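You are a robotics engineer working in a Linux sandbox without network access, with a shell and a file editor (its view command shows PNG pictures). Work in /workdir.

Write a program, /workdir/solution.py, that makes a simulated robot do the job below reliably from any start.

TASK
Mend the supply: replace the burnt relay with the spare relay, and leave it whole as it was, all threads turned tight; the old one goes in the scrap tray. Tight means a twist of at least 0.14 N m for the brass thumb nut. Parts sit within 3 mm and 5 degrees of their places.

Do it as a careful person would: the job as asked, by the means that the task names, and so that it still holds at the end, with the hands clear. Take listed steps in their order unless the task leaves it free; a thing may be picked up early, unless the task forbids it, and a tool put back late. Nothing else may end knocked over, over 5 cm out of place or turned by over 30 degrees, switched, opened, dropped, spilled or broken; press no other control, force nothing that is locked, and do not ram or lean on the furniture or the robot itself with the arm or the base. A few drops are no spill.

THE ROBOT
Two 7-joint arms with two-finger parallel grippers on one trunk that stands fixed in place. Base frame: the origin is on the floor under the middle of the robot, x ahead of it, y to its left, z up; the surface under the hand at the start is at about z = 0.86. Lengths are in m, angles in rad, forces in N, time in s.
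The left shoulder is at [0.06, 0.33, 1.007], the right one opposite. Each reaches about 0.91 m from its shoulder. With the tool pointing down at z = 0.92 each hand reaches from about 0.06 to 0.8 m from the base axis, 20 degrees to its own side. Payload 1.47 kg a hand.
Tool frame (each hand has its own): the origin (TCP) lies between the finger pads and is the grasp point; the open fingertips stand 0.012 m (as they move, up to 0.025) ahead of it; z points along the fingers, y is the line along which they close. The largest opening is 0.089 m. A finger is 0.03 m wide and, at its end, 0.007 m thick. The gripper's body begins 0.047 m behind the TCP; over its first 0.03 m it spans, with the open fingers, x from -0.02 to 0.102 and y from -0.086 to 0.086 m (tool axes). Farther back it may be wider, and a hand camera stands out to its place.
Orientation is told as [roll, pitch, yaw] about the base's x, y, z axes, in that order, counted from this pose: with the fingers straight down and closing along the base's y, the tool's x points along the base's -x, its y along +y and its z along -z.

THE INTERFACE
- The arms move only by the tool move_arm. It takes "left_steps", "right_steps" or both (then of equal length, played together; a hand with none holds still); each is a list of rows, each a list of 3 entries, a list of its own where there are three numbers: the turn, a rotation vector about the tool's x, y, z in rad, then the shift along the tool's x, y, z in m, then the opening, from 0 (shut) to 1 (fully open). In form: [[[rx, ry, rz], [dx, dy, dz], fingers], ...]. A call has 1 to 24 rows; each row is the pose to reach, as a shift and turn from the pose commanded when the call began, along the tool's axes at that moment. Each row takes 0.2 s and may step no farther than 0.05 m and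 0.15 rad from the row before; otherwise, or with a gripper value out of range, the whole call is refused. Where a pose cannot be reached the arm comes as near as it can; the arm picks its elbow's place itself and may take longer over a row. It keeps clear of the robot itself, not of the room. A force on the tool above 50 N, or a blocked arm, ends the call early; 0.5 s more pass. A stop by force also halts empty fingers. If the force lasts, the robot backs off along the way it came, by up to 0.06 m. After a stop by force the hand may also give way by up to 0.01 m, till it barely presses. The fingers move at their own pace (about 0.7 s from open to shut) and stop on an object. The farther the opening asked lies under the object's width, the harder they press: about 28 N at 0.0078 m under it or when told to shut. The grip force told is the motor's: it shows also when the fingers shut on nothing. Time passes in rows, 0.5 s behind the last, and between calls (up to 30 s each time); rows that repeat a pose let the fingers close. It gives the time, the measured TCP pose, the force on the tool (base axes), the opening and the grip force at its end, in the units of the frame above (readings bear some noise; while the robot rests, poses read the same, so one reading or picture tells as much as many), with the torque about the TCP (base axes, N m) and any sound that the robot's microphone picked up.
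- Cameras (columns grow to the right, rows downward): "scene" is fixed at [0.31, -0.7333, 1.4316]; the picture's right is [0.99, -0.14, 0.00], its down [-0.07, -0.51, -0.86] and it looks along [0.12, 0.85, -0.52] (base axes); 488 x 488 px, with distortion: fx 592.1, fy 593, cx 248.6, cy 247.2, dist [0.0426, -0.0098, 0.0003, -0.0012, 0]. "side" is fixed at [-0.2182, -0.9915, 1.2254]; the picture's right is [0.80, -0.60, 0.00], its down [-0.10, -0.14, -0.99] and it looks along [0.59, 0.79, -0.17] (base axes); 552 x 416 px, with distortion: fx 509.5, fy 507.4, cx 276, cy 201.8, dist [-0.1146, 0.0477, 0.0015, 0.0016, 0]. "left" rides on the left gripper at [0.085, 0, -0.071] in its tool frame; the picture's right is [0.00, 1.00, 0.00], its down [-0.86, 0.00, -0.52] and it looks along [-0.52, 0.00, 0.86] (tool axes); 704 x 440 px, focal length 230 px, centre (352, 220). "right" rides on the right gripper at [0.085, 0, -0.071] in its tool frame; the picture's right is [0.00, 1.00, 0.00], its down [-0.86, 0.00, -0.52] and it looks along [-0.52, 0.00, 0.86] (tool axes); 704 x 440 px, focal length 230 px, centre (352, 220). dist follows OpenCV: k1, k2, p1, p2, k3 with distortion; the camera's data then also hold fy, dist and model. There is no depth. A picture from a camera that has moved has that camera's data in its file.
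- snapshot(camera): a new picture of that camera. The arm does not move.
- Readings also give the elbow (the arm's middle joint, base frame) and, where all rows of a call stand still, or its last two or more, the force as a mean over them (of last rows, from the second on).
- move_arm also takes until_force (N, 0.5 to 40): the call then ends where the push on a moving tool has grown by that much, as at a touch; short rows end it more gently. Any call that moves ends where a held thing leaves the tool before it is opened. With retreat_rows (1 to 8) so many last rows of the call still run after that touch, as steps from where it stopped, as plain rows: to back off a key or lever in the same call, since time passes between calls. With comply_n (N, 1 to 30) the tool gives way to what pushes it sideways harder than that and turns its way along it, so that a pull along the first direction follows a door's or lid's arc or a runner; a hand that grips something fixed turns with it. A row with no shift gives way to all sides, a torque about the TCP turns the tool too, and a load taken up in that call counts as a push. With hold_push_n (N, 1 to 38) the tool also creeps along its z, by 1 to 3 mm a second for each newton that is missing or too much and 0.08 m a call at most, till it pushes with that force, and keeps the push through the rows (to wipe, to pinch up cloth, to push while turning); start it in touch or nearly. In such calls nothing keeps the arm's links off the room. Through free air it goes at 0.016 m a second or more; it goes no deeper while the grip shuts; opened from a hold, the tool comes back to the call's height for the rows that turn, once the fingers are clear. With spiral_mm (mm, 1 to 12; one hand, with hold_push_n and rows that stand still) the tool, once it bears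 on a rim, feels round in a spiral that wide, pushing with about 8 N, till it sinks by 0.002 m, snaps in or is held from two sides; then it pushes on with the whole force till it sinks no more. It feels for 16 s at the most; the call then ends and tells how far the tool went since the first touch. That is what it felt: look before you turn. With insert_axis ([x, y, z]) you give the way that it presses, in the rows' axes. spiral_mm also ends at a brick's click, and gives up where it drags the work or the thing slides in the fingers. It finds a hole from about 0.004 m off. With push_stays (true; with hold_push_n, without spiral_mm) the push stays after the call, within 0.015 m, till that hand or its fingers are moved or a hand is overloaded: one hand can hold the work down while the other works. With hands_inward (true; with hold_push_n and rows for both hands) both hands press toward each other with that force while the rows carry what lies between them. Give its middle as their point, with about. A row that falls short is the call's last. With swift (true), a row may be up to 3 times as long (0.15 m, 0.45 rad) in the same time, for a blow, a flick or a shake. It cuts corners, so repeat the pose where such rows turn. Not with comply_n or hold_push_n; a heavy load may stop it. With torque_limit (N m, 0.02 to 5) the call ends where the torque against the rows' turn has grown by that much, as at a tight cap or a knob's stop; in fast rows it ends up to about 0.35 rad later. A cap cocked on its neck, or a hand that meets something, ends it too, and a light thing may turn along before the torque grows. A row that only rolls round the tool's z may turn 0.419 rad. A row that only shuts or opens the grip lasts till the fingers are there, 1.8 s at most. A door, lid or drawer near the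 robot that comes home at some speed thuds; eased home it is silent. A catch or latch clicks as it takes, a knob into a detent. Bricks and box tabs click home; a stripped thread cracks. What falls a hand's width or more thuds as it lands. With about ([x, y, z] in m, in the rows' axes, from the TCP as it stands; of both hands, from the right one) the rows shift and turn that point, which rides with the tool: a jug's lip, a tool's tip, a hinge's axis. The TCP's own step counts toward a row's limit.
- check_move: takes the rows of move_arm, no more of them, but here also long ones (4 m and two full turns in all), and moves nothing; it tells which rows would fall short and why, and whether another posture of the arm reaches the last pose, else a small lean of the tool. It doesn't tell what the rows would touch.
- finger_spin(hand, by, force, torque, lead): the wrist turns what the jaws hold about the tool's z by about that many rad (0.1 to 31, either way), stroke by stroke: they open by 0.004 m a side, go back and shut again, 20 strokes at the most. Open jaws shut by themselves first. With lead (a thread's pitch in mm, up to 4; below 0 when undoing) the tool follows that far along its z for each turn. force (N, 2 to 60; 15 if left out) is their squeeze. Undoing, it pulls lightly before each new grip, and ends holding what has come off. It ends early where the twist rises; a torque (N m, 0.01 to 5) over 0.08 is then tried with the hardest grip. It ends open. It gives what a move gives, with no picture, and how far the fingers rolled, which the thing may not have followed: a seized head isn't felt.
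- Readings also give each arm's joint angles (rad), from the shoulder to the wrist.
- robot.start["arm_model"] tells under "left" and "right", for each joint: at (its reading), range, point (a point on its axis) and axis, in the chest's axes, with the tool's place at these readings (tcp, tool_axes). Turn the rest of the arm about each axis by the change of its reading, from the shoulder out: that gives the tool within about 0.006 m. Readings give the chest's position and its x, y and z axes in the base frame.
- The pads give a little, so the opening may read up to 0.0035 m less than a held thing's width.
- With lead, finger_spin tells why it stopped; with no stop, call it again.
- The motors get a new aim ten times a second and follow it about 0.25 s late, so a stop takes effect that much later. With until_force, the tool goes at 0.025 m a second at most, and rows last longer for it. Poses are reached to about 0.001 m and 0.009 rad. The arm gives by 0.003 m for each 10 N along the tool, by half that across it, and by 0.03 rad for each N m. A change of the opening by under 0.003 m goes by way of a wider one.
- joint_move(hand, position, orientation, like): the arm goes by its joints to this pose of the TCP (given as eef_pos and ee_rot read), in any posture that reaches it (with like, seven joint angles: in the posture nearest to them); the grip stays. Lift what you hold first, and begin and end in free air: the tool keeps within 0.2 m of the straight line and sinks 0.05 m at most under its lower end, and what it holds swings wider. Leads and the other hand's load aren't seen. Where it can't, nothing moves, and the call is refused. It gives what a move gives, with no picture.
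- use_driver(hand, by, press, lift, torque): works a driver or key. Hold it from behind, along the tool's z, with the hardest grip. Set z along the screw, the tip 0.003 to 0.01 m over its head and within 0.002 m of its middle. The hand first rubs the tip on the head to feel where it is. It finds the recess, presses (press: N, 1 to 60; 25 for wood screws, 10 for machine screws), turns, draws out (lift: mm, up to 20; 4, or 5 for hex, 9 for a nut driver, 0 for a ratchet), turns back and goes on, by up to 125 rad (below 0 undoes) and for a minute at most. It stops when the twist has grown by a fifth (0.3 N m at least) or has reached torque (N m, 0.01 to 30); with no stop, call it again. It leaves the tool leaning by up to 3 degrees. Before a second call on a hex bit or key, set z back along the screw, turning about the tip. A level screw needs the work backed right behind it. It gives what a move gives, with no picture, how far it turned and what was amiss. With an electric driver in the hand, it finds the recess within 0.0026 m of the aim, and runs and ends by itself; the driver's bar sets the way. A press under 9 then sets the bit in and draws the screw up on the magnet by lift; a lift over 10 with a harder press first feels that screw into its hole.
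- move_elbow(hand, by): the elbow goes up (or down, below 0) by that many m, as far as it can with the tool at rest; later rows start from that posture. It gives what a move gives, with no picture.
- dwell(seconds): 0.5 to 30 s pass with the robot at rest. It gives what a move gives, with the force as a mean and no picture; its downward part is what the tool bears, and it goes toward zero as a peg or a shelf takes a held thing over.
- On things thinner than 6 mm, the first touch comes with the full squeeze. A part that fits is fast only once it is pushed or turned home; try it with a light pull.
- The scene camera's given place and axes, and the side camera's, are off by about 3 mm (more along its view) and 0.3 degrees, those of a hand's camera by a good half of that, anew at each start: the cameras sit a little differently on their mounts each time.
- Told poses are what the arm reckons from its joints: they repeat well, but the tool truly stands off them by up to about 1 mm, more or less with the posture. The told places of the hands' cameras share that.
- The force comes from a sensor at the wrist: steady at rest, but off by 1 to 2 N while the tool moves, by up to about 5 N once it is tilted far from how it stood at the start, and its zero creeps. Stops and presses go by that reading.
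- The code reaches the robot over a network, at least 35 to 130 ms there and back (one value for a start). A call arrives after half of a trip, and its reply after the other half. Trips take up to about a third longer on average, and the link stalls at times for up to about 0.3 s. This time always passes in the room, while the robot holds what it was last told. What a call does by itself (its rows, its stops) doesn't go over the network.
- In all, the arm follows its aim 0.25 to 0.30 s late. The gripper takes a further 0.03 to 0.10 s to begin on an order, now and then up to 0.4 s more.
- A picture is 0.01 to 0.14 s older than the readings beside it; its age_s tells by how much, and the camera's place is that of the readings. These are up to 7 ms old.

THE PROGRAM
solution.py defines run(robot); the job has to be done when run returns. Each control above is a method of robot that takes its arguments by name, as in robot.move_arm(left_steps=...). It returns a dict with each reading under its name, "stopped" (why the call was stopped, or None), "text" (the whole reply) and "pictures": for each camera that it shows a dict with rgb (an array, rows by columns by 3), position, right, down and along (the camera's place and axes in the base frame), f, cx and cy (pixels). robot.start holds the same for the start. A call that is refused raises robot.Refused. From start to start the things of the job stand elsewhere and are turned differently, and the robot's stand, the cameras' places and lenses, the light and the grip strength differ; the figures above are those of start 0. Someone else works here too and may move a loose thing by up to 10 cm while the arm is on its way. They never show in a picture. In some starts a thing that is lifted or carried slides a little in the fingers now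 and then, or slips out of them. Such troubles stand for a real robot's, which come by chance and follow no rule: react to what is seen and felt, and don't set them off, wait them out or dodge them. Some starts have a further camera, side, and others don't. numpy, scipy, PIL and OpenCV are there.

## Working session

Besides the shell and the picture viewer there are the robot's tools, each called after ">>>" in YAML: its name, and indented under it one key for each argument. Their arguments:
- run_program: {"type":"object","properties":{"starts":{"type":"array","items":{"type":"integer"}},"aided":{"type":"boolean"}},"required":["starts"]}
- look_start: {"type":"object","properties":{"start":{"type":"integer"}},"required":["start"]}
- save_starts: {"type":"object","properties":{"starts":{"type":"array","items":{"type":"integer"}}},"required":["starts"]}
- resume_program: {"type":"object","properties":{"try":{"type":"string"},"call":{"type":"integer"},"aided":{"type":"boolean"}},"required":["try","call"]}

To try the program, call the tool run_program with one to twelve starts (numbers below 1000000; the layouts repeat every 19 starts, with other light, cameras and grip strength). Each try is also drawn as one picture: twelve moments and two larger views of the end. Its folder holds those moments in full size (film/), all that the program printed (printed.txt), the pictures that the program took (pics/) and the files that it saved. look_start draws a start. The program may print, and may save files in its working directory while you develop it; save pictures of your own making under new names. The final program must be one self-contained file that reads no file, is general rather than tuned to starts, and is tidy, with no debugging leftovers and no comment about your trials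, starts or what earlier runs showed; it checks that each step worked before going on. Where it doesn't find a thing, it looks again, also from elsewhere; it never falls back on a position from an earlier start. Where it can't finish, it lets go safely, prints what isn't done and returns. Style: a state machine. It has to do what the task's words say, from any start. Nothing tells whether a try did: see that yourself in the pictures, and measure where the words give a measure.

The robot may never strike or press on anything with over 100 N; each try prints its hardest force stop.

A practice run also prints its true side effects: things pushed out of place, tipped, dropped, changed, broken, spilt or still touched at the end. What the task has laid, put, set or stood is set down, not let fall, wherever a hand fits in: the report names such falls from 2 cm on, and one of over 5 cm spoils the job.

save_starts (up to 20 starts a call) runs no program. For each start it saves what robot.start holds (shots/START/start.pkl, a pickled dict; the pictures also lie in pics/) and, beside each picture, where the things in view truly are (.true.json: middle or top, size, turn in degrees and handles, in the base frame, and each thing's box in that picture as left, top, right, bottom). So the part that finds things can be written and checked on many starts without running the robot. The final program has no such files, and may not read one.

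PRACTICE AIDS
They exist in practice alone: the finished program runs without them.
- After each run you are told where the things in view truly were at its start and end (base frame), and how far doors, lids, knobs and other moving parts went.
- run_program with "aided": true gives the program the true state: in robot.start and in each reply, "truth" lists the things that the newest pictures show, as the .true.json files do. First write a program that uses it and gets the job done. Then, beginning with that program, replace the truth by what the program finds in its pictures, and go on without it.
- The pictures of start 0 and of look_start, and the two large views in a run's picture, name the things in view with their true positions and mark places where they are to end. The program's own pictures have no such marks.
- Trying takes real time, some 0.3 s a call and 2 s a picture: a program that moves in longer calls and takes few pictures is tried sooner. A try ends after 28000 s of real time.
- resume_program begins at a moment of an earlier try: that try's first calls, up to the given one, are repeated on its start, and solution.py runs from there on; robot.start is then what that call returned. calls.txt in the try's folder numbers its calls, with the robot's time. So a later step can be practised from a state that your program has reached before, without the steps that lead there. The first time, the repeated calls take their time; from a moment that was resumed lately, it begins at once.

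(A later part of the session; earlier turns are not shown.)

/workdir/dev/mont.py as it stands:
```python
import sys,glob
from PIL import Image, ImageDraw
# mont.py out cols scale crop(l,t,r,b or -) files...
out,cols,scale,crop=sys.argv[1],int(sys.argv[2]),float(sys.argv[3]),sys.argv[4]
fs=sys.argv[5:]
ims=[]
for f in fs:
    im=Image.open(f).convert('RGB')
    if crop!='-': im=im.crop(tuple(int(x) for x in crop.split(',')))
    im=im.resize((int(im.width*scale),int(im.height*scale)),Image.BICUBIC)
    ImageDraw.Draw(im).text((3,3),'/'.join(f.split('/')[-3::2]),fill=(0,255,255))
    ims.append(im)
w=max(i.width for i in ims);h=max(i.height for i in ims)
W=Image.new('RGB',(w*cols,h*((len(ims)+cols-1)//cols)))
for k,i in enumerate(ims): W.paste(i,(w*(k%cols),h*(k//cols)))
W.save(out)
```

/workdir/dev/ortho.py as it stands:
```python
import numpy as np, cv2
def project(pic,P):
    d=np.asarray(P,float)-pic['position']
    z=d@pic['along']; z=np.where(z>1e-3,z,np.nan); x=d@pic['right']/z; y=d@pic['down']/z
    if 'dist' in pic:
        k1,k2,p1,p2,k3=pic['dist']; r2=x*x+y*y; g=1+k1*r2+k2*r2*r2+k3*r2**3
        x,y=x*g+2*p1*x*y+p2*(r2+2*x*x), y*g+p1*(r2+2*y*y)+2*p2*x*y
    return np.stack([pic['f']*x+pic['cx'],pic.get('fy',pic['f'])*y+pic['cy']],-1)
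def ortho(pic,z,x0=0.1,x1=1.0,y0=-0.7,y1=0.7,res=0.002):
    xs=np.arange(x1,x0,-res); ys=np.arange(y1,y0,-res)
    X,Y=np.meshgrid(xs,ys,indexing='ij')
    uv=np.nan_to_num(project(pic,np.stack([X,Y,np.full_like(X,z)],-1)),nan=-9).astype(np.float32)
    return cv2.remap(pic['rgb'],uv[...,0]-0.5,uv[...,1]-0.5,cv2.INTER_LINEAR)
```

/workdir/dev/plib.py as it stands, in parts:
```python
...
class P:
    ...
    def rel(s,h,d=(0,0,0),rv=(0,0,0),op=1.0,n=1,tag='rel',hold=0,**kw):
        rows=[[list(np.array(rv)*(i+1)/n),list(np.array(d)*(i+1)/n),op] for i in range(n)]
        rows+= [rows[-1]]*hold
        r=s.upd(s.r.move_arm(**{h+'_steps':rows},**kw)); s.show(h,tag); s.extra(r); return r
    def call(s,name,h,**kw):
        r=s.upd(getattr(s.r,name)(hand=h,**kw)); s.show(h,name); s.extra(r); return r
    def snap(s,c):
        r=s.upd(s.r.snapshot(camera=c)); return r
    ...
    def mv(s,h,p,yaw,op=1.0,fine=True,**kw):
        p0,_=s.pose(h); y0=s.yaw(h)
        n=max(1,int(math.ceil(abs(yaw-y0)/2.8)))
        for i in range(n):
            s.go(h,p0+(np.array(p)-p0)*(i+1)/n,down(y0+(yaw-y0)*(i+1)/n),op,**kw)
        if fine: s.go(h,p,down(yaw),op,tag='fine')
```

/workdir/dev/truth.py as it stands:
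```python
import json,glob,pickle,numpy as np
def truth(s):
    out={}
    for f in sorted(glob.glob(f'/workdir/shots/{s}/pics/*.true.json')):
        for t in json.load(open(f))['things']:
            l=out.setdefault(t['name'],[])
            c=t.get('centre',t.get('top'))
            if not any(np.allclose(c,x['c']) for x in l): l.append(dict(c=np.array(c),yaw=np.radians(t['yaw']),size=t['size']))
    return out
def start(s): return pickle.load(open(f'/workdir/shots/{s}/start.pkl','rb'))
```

View /workdir/v/a.png

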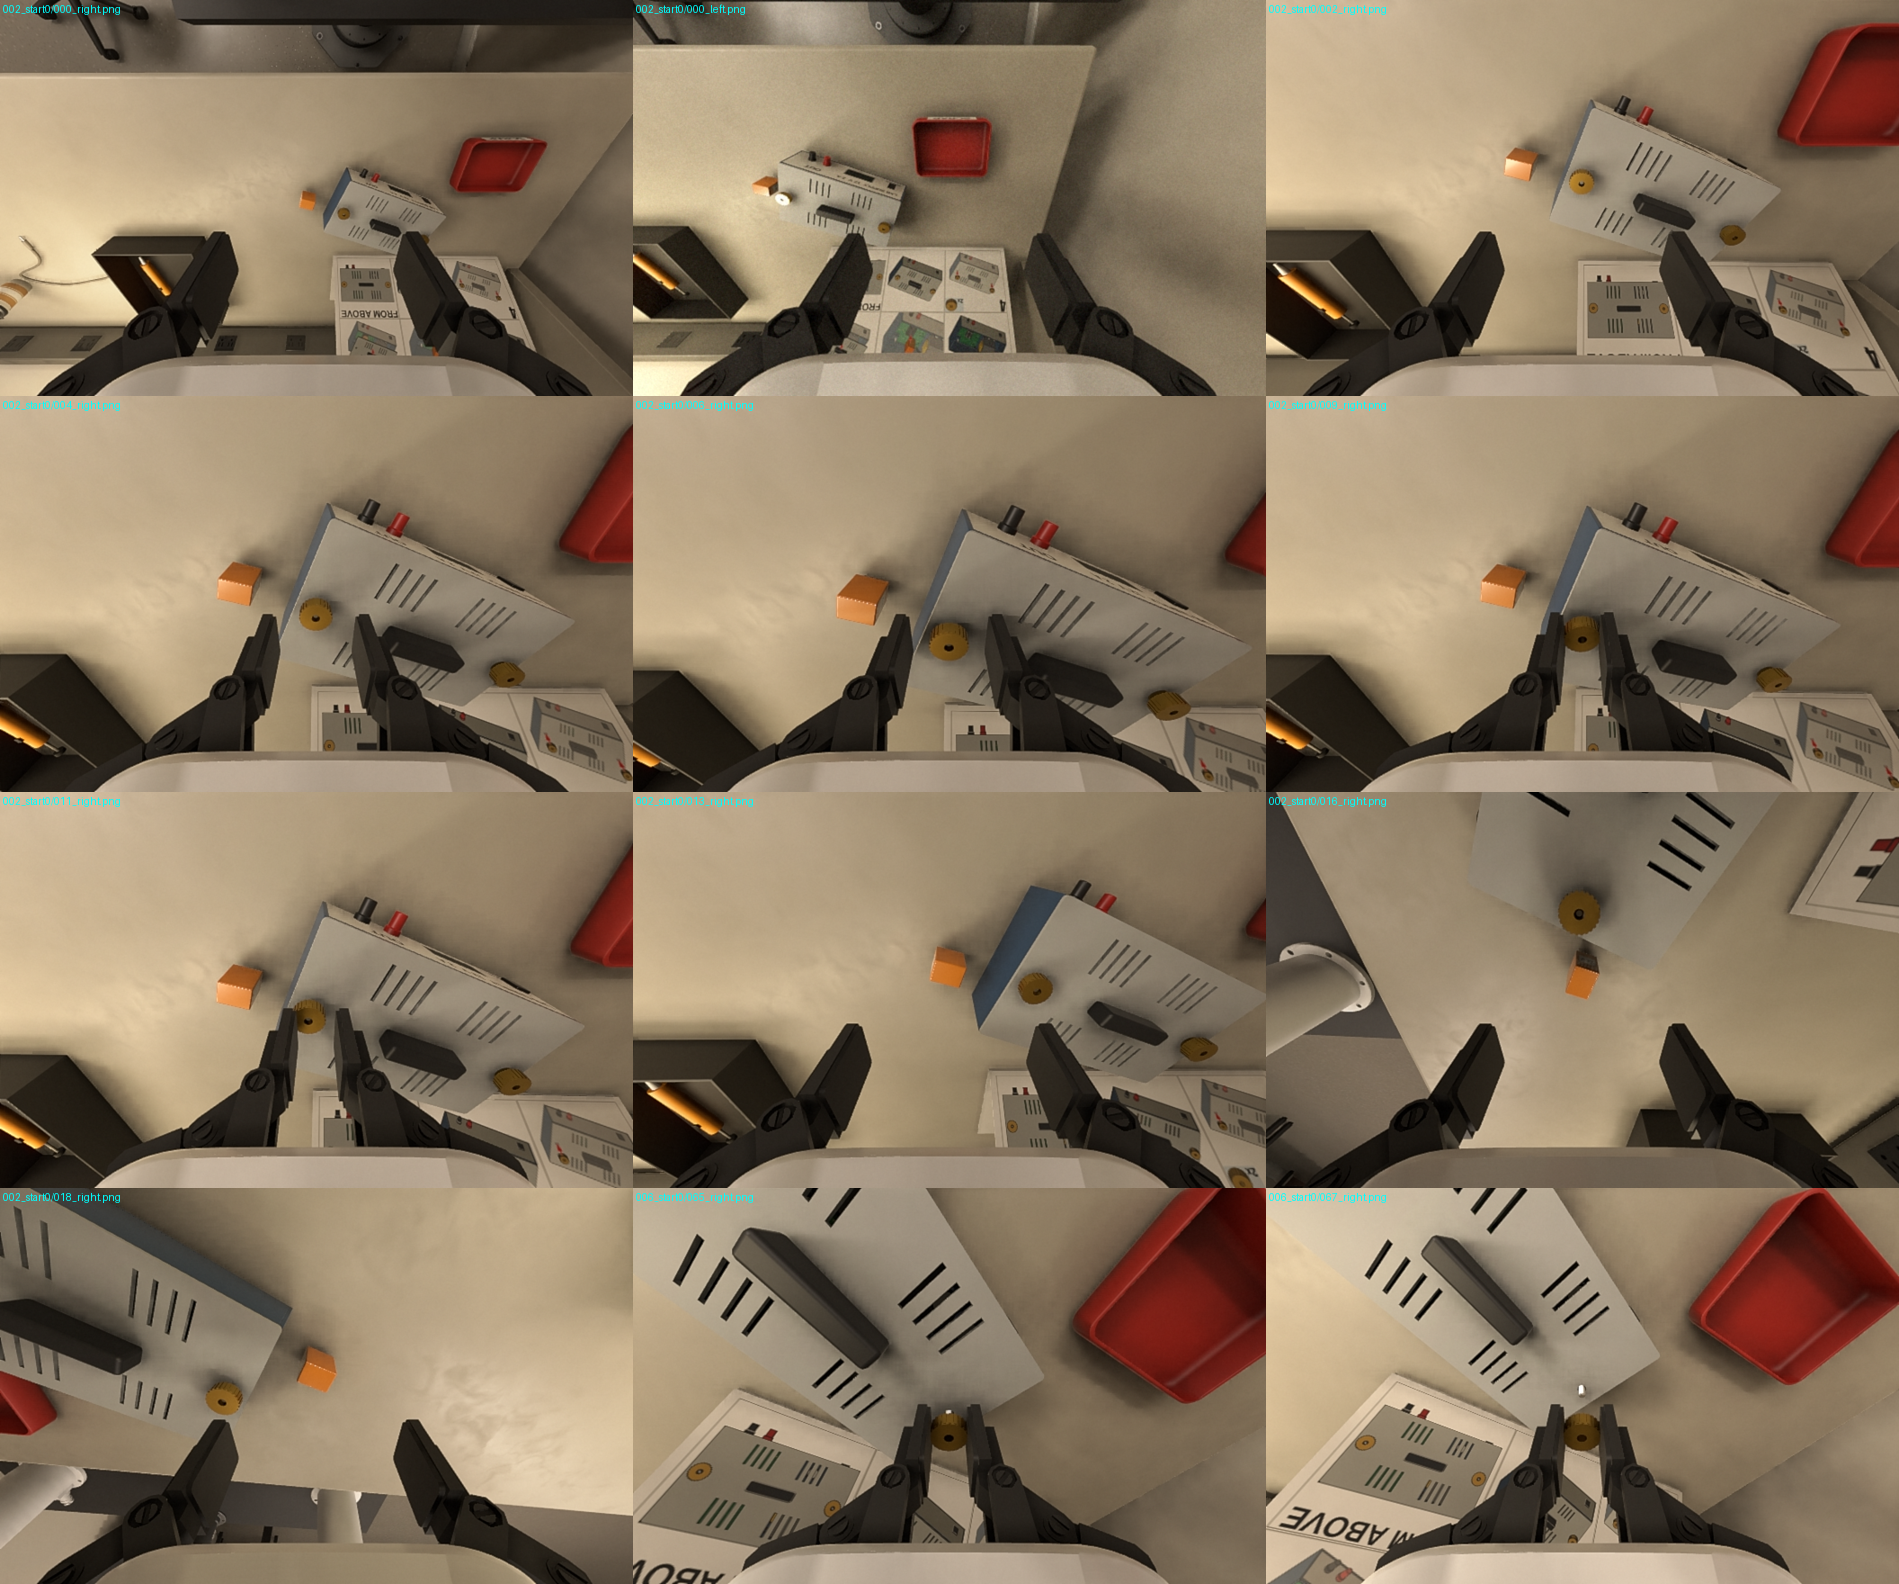

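```bash
cd /workdir; python3 dev/mont.py v/a.png 3 0.9 - runs/007_start0/pics/11[48]_right.png runs/007_start0/pics/1{20,31,43,46,51,54,57,62,65,69}_right.png
```

```text
(no output)
```

View /workdir/v/a.png

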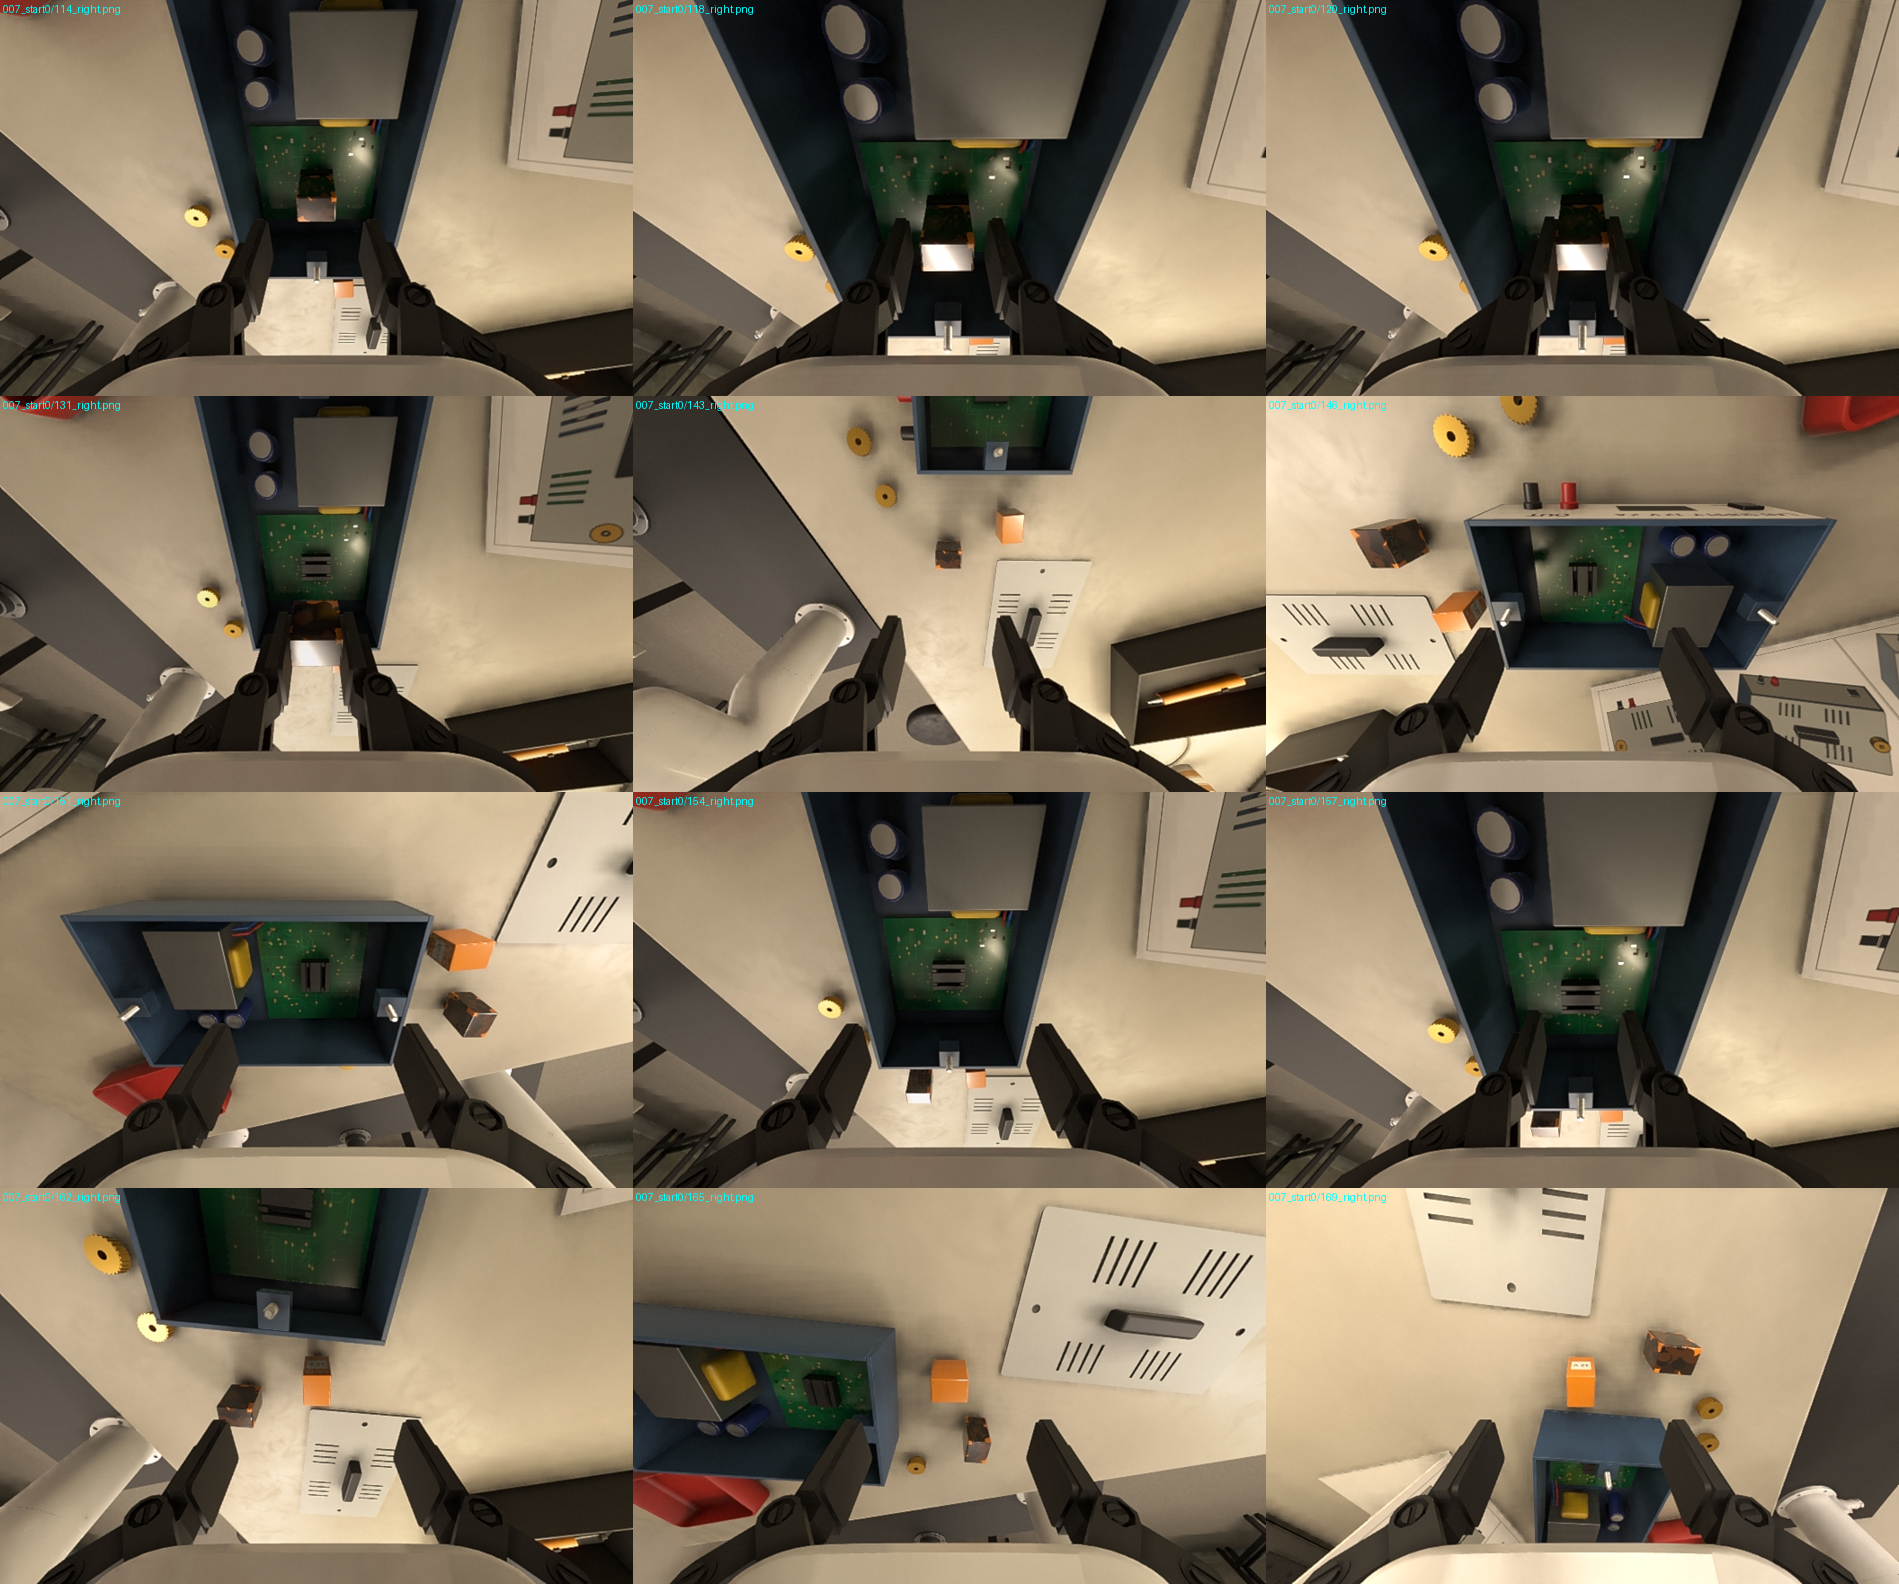

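```bash
cd /workdir; python3 -c "
import sys; sys.path.insert(0,'dev')
from truth import *
st=start(0)
import pprint
am=st['arm_model']
pprint.pprint(am['left'],width=200)
for s in range(19):
    st=start(s); print(s,st['left_joint angles'],st['left_elbow'],st['right_joint angles'],st['chest position'])
"; head -30 runs/007_start0/calls.txt | cut -c1-200
```

```text
{'at': [0.81018, -0.3077, -0.17645, 1.77867, -0.05533, 1.66627, -2.50367],
 'axis': [[0.0, 0.0, -1.0], [0.7244, 0.6894, 0.0], [0.2088, -0.2194, -0.953], [0.5978, 0.7999, -0.0532], [-0.8004, 0.5918, -0.0951], [0.5944, 0.8042, 0.0019], [-0.0009, -0.0017, 1.0]],
 'point': [[0.06, 0.33, 0.0], [0.06, 0.33, 0.0], [-0.0012, 0.3943, 0.2792], [0.0395, 0.365, 0.2949], [0.3101, 0.17, 0.4045], [0.3101, 0.17, 0.4045], [0.3714, 0.125, 0.3075]],
 'range': [[-3.05433, 3.05433], [-2.02458, 2.05949], [-3.05433, 3.05433], [-0.05236, 3.15905], [-3.05433, 3.05433], [-1.65806, 3.10669], [-3.05433, 3.05433]],
 'slides': [False, False, False, False, False, False, False],
 'tcp': [0.3715, 0.1252, 0.1577],
 'tool_axes': [[-1.0, -0.0014, -0.0009], [-0.0014, 1.0, 0.0017], [0.0009, 0.0017, -1.0]]}
0 [0.81, -0.307, -0.176, 1.778, -0.056, 1.667, -2.505] [0.04, 0.365, 1.302] [1.203, -0.625, -0.461, 1.923, -0.269, 1.782, -2.379] [-0.0, -0.0002, 1.0069]
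1 [1.051, -0.606, -0.389, 2.03, -0.22, 1.681, -2.442] [0.0142, 0.4501, 1.276] [0.585, -0.134, 0.058, 1.475, 0.007, 1.801, -2.499] [0.0001, 0.0001, 1.0069]
2 [0.754, -0.202, -0.096, 1.653, -0.019, 1.689, -2.484] [0.058, 0.3391, 1.3048] [1.223, -0.527, -0.469, 1.759, -0.239, 1.854, -2.398] [0.0001, 0.0, 1.007]
3 [0.96, -0.501, -0.319, 1.768, -0.161, 1.85, -2.51] [0.018, 0.4191, 1.288] [1.063, -0.405, -0.379, 1.836, -0.148, 1.684, -2.443] [0.0, -0.0, 1.0068]
4 [0.951, -0.318, -0.284, 1.791, -0.087, 1.656, -2.468] [0.0472, 0.3742, 1.3011] [1.131, -0.367, -0.424, 1.62, -0.154, 1.855, -2.454] [0.0001, -0.0001, 1.007]
5 [1.187, -0.449, -0.468, 1.946, -0.197, 1.6, -2.389] [0.0499, 0.417, 1.291] [1.075, -0.407, -0.389, 1.943, -0.15, 1.58, -2.426] [-0.0002, -0.0002, 1.0069]
6 [0.665, -0.279, 0.143, 1.829, 0.042, 1.587, -2.332] [0.0308, 0.3429, 1.303] [1.183, -0.726, -0.419, 1.881, -0.291, 1.929, -2.384] [0.0, 0.0, 1.0069]
7 [1.021, -0.405, -0.349, 1.941, -0.134, 1.585, -2.447] [0.0391, 0.3992, 1.2959] [1.019, -0.258, -0.344, 1.55, -0.091, 1.836, -2.478] [0.0, 0.0002, 1.0071]
8 [0.707, -0.145, 0.155, 1.545, 0.023, 1.74, -2.278] [0.062, 0.318, 1.304] [-1.155, -0.585, 0.585, 1.833, 0.318, 1.801, 2.566] [0.0, 0.0, 1.0071]
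9 [0.707, -0.264, 0.11, 1.772, 0.031, 1.632, -2.327] [0.036, 0.343, 1.3028] [1.133, -0.754, -0.405, 1.962, -0.286, 1.88, -2.4] [-0.0001, -0.0001, 1.007]
10 [1.107, -0.682, -0.405, 1.962, -0.26, 1.815, -2.419] [0.0131, 0.4708, 1.265] [0.738, -0.199, 0.072, 1.497, 0.014, 1.845, -2.328] [0.0, 0.0, 1.007]
11 [1.211, -0.442, -0.485, 1.932, -0.201, 1.604, -2.381] [0.0539, 0.416, 1.2922] [1.216, -0.546, -0.457, 1.723, -0.248, 1.909, -2.407] [-0.0002, 0.0, 1.0071]
12 [1.208, -0.562, -0.483, 1.998, -0.251, 1.649, -2.372] [0.041, 0.4479, 1.28] [0.902, -0.271, -0.244, 1.667, -0.066, 1.737, -2.485] [0.0001, -0.0001, 1.0071]
13 [0.782, -0.201, 0.072, 1.667, 0.014, 1.674, -2.286] [0.0521, 0.332, 1.3051] [1.204, -0.599, -0.443, 1.763, -0.26, 1.92, -2.402] [-0.0001, -0.0001, 1.0071]
14 [1.19, -0.529, -0.469, 1.96, -0.23, 1.658, -2.386] [0.042, 0.4381, 1.284] [0.73, -0.194, -0.068, 1.658, -0.016, 1.679, -2.48] [-0.0001, -0.0, 1.0069]
15 [0.654, -0.11, 0.075, 1.794, 0.009, 1.456, -2.412] [0.0742, 0.315, 1.3039] [1.314, -0.73, -0.679, 2.004, -0.438, 1.73, -2.443] [-0.0001, -0.0, 1.0071]
16 [0.939, -0.607, -0.33, 2.098, -0.187, 1.625, -2.487] [-0.0009, 0.442, 1.276] [1.232, -0.435, -0.482, 1.735, -0.206, 1.792, -2.402] [-0.0, 0.0001, 1.0071]
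17 [0.883, -0.421, -0.258, 1.96, -0.106, 1.592, -2.496] [0.024, 0.395, 1.2951] [1.075, -0.531, -0.4, 1.99, -0.199, 1.646, -2.431] [-0.0001, 0.0001, 1.0069]
18 [0.805, -0.223, -0.162, 1.581, -0.035, 1.78, -2.503] [0.056, 0.3459, 1.3039] [1.203, -0.494, -0.48, 1.96, -0.222, 1.627, -2.381] [-0.0001, -0.0, 1.007]
1 2.0 s move_arm
2 2.9 s move_arm
3 3.7 s move_arm
4 4.6 s move_arm
5 78.8 s finger_spin
6 78.9 s snapshot
7 153.0 s finger_spin
8 153.1 s snapshot
9 183.5 s finger_spin
10 183.6 s snapshot
11 184.9 s move_arm
12 185.0 s snapshot
13 186.4 s move_arm
14 187.3 s move_arm
15 187.5 s snapshot
16 188.8 s move_arm
17 189.7 s move_arm
18 191.5 s move_arm
19 193.0 s move_arm
20 194.3 s move_arm
21 194.4 s snapshot
22 196.3 s move_arm
23 197.1 s move_arm
24 201.0 s move_arm
25 204.5 s move_arm
26 205.3 s move_arm
27 207.0 s move_arm
28 210.4 s move_arm
29 211.7 s move_arm
30 215.4 s move_arm
```

```bash
cd /workdir; cat > dev/e11.py <<'EOF'
def planar(h,p,yaw):
    sh=np.array([0.06,0.33 if h=='left' else -0.33,1.007])
    d=np.array(p)-sh; az=math.atan2(d[1],d[0]); r=math.hypot(d[0],d[1])-0.076; hh=d[2]+0.247
    L1,L2=0.2977,0.3512; D=min(math.hypot(r,hh),0.648)
    g=math.acos((L1*L1+L2*L2-D*D)/(2*L1*L2)); b=math.acos((L1*L1+D*D-L2*L2)/(2*L1*D))
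    q2=math.atan2(r,hh)-b-0.1773; q4=math.pi+0.4-g
    w=lambda a:(a+math.pi)%(2*math.pi)-math.pi
    q7=w(yaw-az-math.pi) if h=='left' else w(az-math.pi-yaw)
    return [-az,q2,0,q4,0,math.pi-q2-q4,q7]
def run(robot):
    sys.stdout=open('log.txt','w',buffering=1)
    p=P(robot); h='left'
    p.show=lambda *a: None
    def st(tag,h='left'): print(tag,p.last['clock'],p.last[h+'_eef_pos'],p.last[h+'_ee_rot'],'el',p.last[h+'_elbow'],'q',p.last[h+'_joint angles'],p.last['stopped'])
    def jm(h,pos,yaw):
        q=planar(h,pos,yaw); print('like',np.round(q,2))
        try: p.call('joint_move',h,position=list(pos),orientation=[0,0,yaw],like=q)
        except robot.Refused as e: print('refused',e)
        st('jm',h)
    st('start')
    far=p.last['left_eef_pos'][1]>0.17
    p.mv('right',[0.30,-0.45,1.15],0.0,fine=False); st('right',"right")
    if far:
        jm(h,[0.42,0.25,1.15],0.4)
        for pos,yaw in (([0.55,0.2,1.05],0.4),([0.6,0.13,0.99],0.4),([0.6,0.13,0.99],1.5),([0.6,0.13,0.99],3.0),([0.45,0.13,0.99],3.0),([0.40,0.28,0.95],3.0),([0.40,0.28,1.15],3.0),([0.36,0.33,1.15],3.0),([0.36,0.33,1.15],0.5),([0.55,0.0,1.05],0.5),([0.4,0.1,1.05],0.5),([0.36,0.33,1.15],0.5),([0.25,0.33,1.15],0.5)):
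            p.mv(h,pos,yaw,fine=False); st('mv')
        jm(h,[0.36,0.33,1.15],0.5)
        for k in range(3):
            p.rel(h,rv=(0,0,-2.4),n=6); st('roll')
            p.rel(h,rv=(0,0,2.4),n=6); st('roll')
        p.call('move_elbow',h,by=-0.02); st('elb')
        p.call('move_elbow',h,by=0.05); st('elb')
    else:
        jm(h,[0.46,0.13,1.15],0.0)
        for y in (0.17,0.21,0.25,0.28,0.31,0.33,0.35,0.37,0.39):
            jm(h,[0.46,y,1.15],math.atan2(y-0.33,0.4)+0.5)
            if 'leant' in p.last['text']: break
        p.snap('scene'); p.snap('side')
EOF
cat dev/plib.py dev/e11.py > solution.py
```

```text
(no output)
```

>>> run_program:
  starts: [0,1]
  aided: true

```text
start 0: the program ran to its end; ended at 12 s after 13 calls; force stops 0; side effects: none; picture: runs/013_start0/film.png
truly, at the start (base frame, m): bench supply case middle [0.492, -0.072, 0.898], turned -112.0 degrees; supply cover middle [0.499, -0.075, 0.935], turned -112.0 degrees; spare relay middle [0.47, -0.222, 0.881], turned 164.0 degrees; brass thumb nut middle [0.531, 0.005, 0.933], turned -112.0 degrees; brass thumb nut middle [0.467, -0.155, 0.933], turned -112.0 degrees; scrap top [0.399, 0.13, 0.864], turned -90.0 degrees; scrap tray middle [0.399, 0.13, 0.875], turned -90.0 degrees; supply leaflet middle [0.746, 0.048, 0.993], turned -91.0 degrees
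truly, at the end (base frame, m): bench supply case middle [0.492, -0.072, 0.898], turned -112.0 degrees; supply cover middle [0.499, -0.075, 0.935], turned -112.0 degrees; spare relay middle [0.47, -0.222, 0.881], turned 164.0 degrees; brass thumb nut middle [0.531, 0.005, 0.933], turned -112.0 degrees; brass thumb nut middle [0.467, -0.155, 0.933], turned -112.0 degrees; scrap top [0.399, 0.13, 0.864], turned -90.0 degrees; scrap tray middle [0.399, 0.13, 0.875], turned -90.0 degrees

start 1: the program ran to its end; ended at 52 s after 24 calls; force stops 0; side effects: none; picture: runs/013_start1/film.png
truly, at the start (base frame, m): bench supply case middle [0.553, 0.047, 0.898], turned -97.0 degrees; supply cover middle [0.561, 0.046, 0.935], turned -97.0 degrees; spare relay middle [0.547, 0.198, 0.881], turned -158.0 degrees; brass thumb nut middle [0.571, 0.132, 0.933], turned -97.0 degrees; brass thumb nut middle [0.551, -0.039, 0.933], turned -97.0 degrees; scrap top [0.449, 0.33, 0.864], turned -90.0 degrees; scrap tray middle [0.449, 0.33, 0.875], turned -90.0 degrees
truly, at the end (base frame, m): bench supply case middle [0.553, 0.047, 0.898], turned -97.0 degrees; supply cover middle [0.561, 0.046, 0.935], turned -97.0 degrees; spare relay middle [0.547, 0.198, 0.881], turned -158.0 degrees; brass thumb nut middle [0.571, 0.132, 0.933], turned -97.0 degrees; brass thumb nut middle [0.551, -0.039, 0.933], turned -97.0 degrees; scrap top [0.449, 0.33, 0.864], turned -90.0 degrees; scrap tray middle [0.449, 0.33, 0.875], turned -90.0 degrees
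```

```bash
cd /workdir; cat runs/013_start*/log.txt | cut -c1-260
```

```text
start 0.0 [0.3714, 0.1251, 1.1647] [0.001, -0.002, 0.002] el [0.04, 0.365, 1.302] q [0.81, -0.307, -0.176, 1.778, -0.056, 1.667, -2.505] None
right 2.0 [0.3001, -0.4499, 1.1495] [0.003, -0.002, 0.0] el [-0.0422, -0.547, 1.1831] q [1.009, -1.08, -0.602, 2.014, -0.592, 2.04, -2.742] None
like [ 0.46 -0.07  0.    1.59  0.    1.62 -2.68]
jm 3.3 [0.4607, 0.1303, 1.1498] [0.002, 0.002, -0.002] el [0.0902, 0.3151, 1.303] q [0.492, -0.065, -0.028, 1.587, -0.003, 1.621, -2.679] None
like [ 0.38 -0.12  0.    1.65  0.    1.62 -2.64]
jm 4.3 [0.4603, 0.1696, 1.1503] [0.003, 0.0, 0.117] el [0.077, 0.3262, 1.3041] q [0.454, -0.12, -0.065, 1.646, -0.01, 1.618, -2.635] None
like [ 0.29 -0.17  0.    1.7   0.    1.61 -2.64]
jm 5.2 [0.46, 0.2106, 1.1499] [0.0, 0.0, 0.206] el [0.0628, 0.3302, 1.3049] q [0.3, -0.168, -0.009, 1.696, -0.002, 1.614, -2.644] None
like [ 0.2  -0.2   0.    1.73  0.    1.61 -2.64]
jm 6.2 [0.4601, 0.2498, 1.1497] [0.002, 0.0, 0.304] el [0.054, 0.3339, 1.305] q [0.26, -0.199, -0.054, 1.728, -0.012, 1.614, -2.63] None
like [ 0.12 -0.22  0.    1.74  0.    1.61 -2.64]
jm 7.1 [0.4599, 0.28, 1.1501] [0.0, 0.0, 0.375] el [0.048, 0.333, 1.304] q [0.145, -0.216, -0.016, 1.744, -0.003, 1.614, -2.639] None
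like [ 0.05 -0.23  0.    1.75  0.    1.62 -2.64]
jm 8.1 [0.46, 0.3096, 1.1495] [0.002, 0.0, 0.448] el [0.046, 0.3339, 1.304] q [0.113, -0.225, -0.052, 1.752, -0.012, 1.614, -2.63] None
like [-0.   -0.23  0.    1.75  0.    1.62 -2.64]
jm 9.0 [0.4593, 0.3293, 1.1501] [0.002, 0.0, 0.503] el [0.0449, 0.33, 1.304] q [0.01, -0.229, -0.007, 1.756, -0.003, 1.614, -2.635] None
like [-0.05 -0.23  0.    1.75  0.    1.62 -2.64]
jm 9.9 [0.4597, 0.3501, 1.1499] [0.002, 0.0, 0.546] el [0.0462, 0.332, 1.304] q [-0.01, -0.225, -0.033, 1.752, -0.009, 1.614, -2.637] None
like [-0.1  -0.22  0.    1.75  0.    1.61 -2.64]
jm 10.8 [0.4599, 0.3702, 1.1498] [0.001, 0.0, 0.602] el [0.0472, 0.3332, 1.3039] q [-0.03, -0.22, -0.058, 1.747, -0.014, 1.614, -2.627] None
like [-0.15 -0.21  0.    1.74  0.    1.61 -2.64]
jm 11.8 [0.4603, 0.3899, 1.15] [0.002, 0.0, 0.649] el [0.0499, 0.3302, 1.3038] q [-0.115, -0.211, -0.026, 1.738, -0.007, 1.614, -2.635] None
start 0.0 [0.3371, 0.1993, 1.1411] [0.002, 0.0, -0.002] el [0.0142, 0.4501, 1.276] q [1.051, -0.606, -0.389, 2.03, -0.22, 1.681, -2.442] None
right 3.4 [0.2999, -0.4491, 1.1504] [-0.002, 0.0, 0.0] el [-0.059, -0.5219, 1.2011] q [0.885, -1.005, -0.59, 2.025, -0.538, 1.977, -2.831] None
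like [ 0.22 -0.33  0.    1.85  0.    1.62 -2.52]
jm 5.1 [0.4196, 0.25, 1.1501] [-0.004, 0.002, 0.401] el [0.0158, 0.3409, 1.3009] q [0.232, -0.332, -0.012, 1.848, 0.0, 1.623, -2.519] None
mv 7.5 [0.55, 0.2012, 1.0511] [0.005, -0.007, 0.401] el [0.137, 0.3101, 1.2939] q [0.253, 0.093, 0.009, 1.691, -0.01, 1.358, -2.477] None
mv 8.9 [0.5994, 0.1287, 0.989] [0.0, 0.005, 0.394] el [0.2019, 0.2809, 1.2641] q [0.311, 0.353, 0.054, 1.52, -0.017, 1.272, -2.379] None
mv 12.0 [0.6006, 0.1297, 0.9902] [0.0, 0.004, 1.503] el [0.199, 0.2741, 1.264] q [0.407, 0.351, -0.063, 1.52, 0.026, 1.269, -1.3] None
mv 14.8 [0.5998, 0.1305, 0.9898] [0.002, 0.002, 3.002] el [0.194, 0.2628, 1.2639] q [0.539, 0.354, -0.227, 1.527, 0.082, 1.269, 0.161] None
mv 16.4 [0.4495, 0.1307, 0.9892] [-0.005, -0.001, 3.0] el [0.078, 0.3269, 1.3042] q [0.635, -0.119, -0.154, 2.105, -0.024, 1.157, 0.351] None
mv 18.0 [0.4002, 0.2791, 0.9498] [0.0, 0.0, 2.998] el [0.0012, 0.3859, 1.2929] q [0.534, -0.438, -0.353, 2.489, -0.168, 1.072, 0.15] None
mv 20.0 [0.4003, 0.2802, 1.1503] [-0.004, 0.0, 2.999] el [0.0021, 0.384, 1.294] q [0.553, -0.435, -0.29, 1.911, -0.124, 1.649, 0.136] None
mv 21.1 [0.3599, 0.3306, 1.1508] [0.005, 0.0, 3.006] el [-0.039, 0.4079, 1.2769] q [0.529, -0.599, -0.335, 2.009, -0.183, 1.702, 0.089] None
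mv 25.4 [0.3603, 0.3294, 1.1493] [-0.003, -0.004, 0.498] el [0.0279, 0.5259, 1.2287] q [1.25, -0.866, -0.648, 1.981, -0.503, 1.869, -2.012] None
mv 28.8 [0.5486, 0.0004, 1.0497] [0.005, 0.002, 0.494] el [0.163, 0.1649, 1.232] q [1.248, 0.606, -1.019, 1.234, 0.504, 1.566, -2.334] None
mv 30.5 [0.3994, 0.0996, 1.0496] [-0.005, 0.0, 0.501] el [0.1201, 0.4241, 1.283] q [1.749, -0.463, -0.942, 2.039, -0.375, 1.395, -1.716] None
mv 33.3 [0.3605, 0.3285, 1.1502] [0.002, 0.004, 0.503] el [0.0531, 0.5421, 1.216] q [1.381, -0.929, -0.674, 1.958, -0.56, 1.934, -1.923] None
mv 34.5 [0.2497, 0.3304, 1.1493] [-0.002, -0.005, 0.501] el [-0.0031, 0.569, 1.173] q [1.229, -1.141, -0.403, 2.155, -0.421, 2.056, -1.792] None
like [-0.   -0.55  0.    2.02  0.    1.68 -2.64]
jm 36.7 [0.3605, 0.3296, 1.1493] [0.002, -0.002, 0.501] el [-0.048, 0.3342, 1.284] q [0.03, -0.55, -0.017, 2.019, -0.01, 1.672, -2.628] None
roll 39.4 [0.3604, 0.3294, 1.1501] [0.0, -0.002, 2.902] el [-0.036, 0.2459, 1.276] q [-0.569, -0.606, 0.358, 2.009, 0.201, 1.705, -0.483] None
roll 41.5 [0.3597, 0.3299, 1.1499] [-0.004, 0.002, 0.495] el [-0.049, 0.3392, 1.284] q [0.059, -0.552, -0.04, 2.018, -0.017, 1.676, -2.621] None
roll 43.3 [0.3596, 0.3304, 1.1495] [-0.002, -0.003, 2.908] el [-0.0371, 0.246, 1.2761] q [-0.571, -0.607, 0.358, 2.012, 0.201, 1.705, -0.48] None
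roll 45.1 [0.3596, 0.3298, 1.15] [-0.002, 0.0, 0.494] el [-0.0491, 0.336, 1.2839] q [0.042, -0.553, -0.028, 2.019, -0.012, 1.676, -2.63] None
roll 46.9 [0.3599, 0.3298, 1.1496] [0.0, -0.005, 2.904] el [-0.0361, 0.2472, 1.2759] q [-0.567, -0.604, 0.356, 2.009, 0.199, 1.707, -0.48] None
roll 48.7 [0.3598, 0.3301, 1.1501] [-0.002, -0.002, 0.496] el [-0.0491, 0.339, 1.284] q [0.063, -0.553, -0.042, 2.019, -0.021, 1.674, -2.621] None
elb 50.3 [0.3598, 0.3297, 1.1501] [-0.002, -0.001, 0.501] el [-0.025, 0.4479, 1.2669] q [0.785, -0.663, -0.471, 2.005, -0.288, 1.737, -2.286] None
    > left hand out of reach, approached as far as the arm can: row 1
elb 51.6 [0.3598, 0.3296, 1.1498] [-0.002, -0.001, 0.501] el [-0.045, 0.3778, 1.2809] q [0.335, -0.572, -0.215, 2.018, -0.115, 1.682, -2.499] None
```

```bash
cd /workdir; cat runs/002_start0/pics/002_right.json; echo; cat > dev/rect.py <<'EOF'
import json,cv2,numpy as np,sys
sys.path.insert(0,'/workdir/dev')
from ortho import project
def load(f):
    d=json.load(open(f.replace('.png','.json')))
    p={k:(np.array(v) if isinstance(v,list) else v) for k,v in d.items()}
    p['rgb']=cv2.imread(f)[...,::-1].copy(); return p
def rect(p,c,yaw,z,hx,hy,res):
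    xs=np.arange(-hx,hx,res)+res/2; ys=-(np.arange(-hy,hy,res)+res/2)
    X,Y=np.meshgrid(xs,ys); co,si=np.cos(yaw),np.sin(yaw)
    P=np.stack([c[0]+co*X-si*Y,c[1]+si*X+co*Y,np.full_like(X,z)],-1)
    uv=np.nan_to_num(project(p,P),nan=-9).astype(np.float32)
    return cv2.remap(p['rgb'],uv[...,0]-.5,uv[...,1]-.5,cv2.INTER_CUBIC)
def grid(im,hx,hy,res,step=0.01):
    im=im.copy()
    for x in np.arange(-round(hx/step),round(hx/step)+1)*step:
        u=int(round((x+hx)/res)); 
        for y in np.arange(-round(hy/step),round(hy/step)+1)*step:
            v=int(round((hy-y)/res)); cv2.circle(im,(u,v),1,(255,0,255) if abs(x)<1e-6 or abs(y)<1e-6 else (0,255,255),-1)
    return im
EOF
python3 - <<'EOF'
import sys; sys.path.insert(0,'/workdir/dev')
from rect import *
ims=[]
for f in ['002_start0/pics/002_right.png','006_start0/pics/067_right.png']:
    p=load('/workdir/runs/'+f)
    ims.append(grid(rect(p,(0.499,-0.075),np.radians(-112),0.927,0.115,0.075,0.00025),0.115,0.075,0.00025))
i2=[]
for f in ['007_start0/pics/146_right.png','007_start0/pics/151_right.png']:
    p=load('/workdir/runs/'+f)
    i2.append(grid(rect(p,(0.499,-0.075),np.radians(-112),0.924,0.115,0.075,0.00025),0.115,0.075,0.00025))
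cv2.imwrite('/workdir/v/a.png',np.hstack([np.vstack(ims),np.vstack(i2)])[...,::-1])
EOF
```

```text
{"position": [0.3818, -0.154, 1.1042], "right": [0.0015, 1.0, 0.0006], "down": [0.8559, -0.0016, 0.5172], "along": [0.5172, -0.0003, -0.8559], "f": 229.8, "cx": 352.0, "cy": 220.0, "age_s": 0.047}
```

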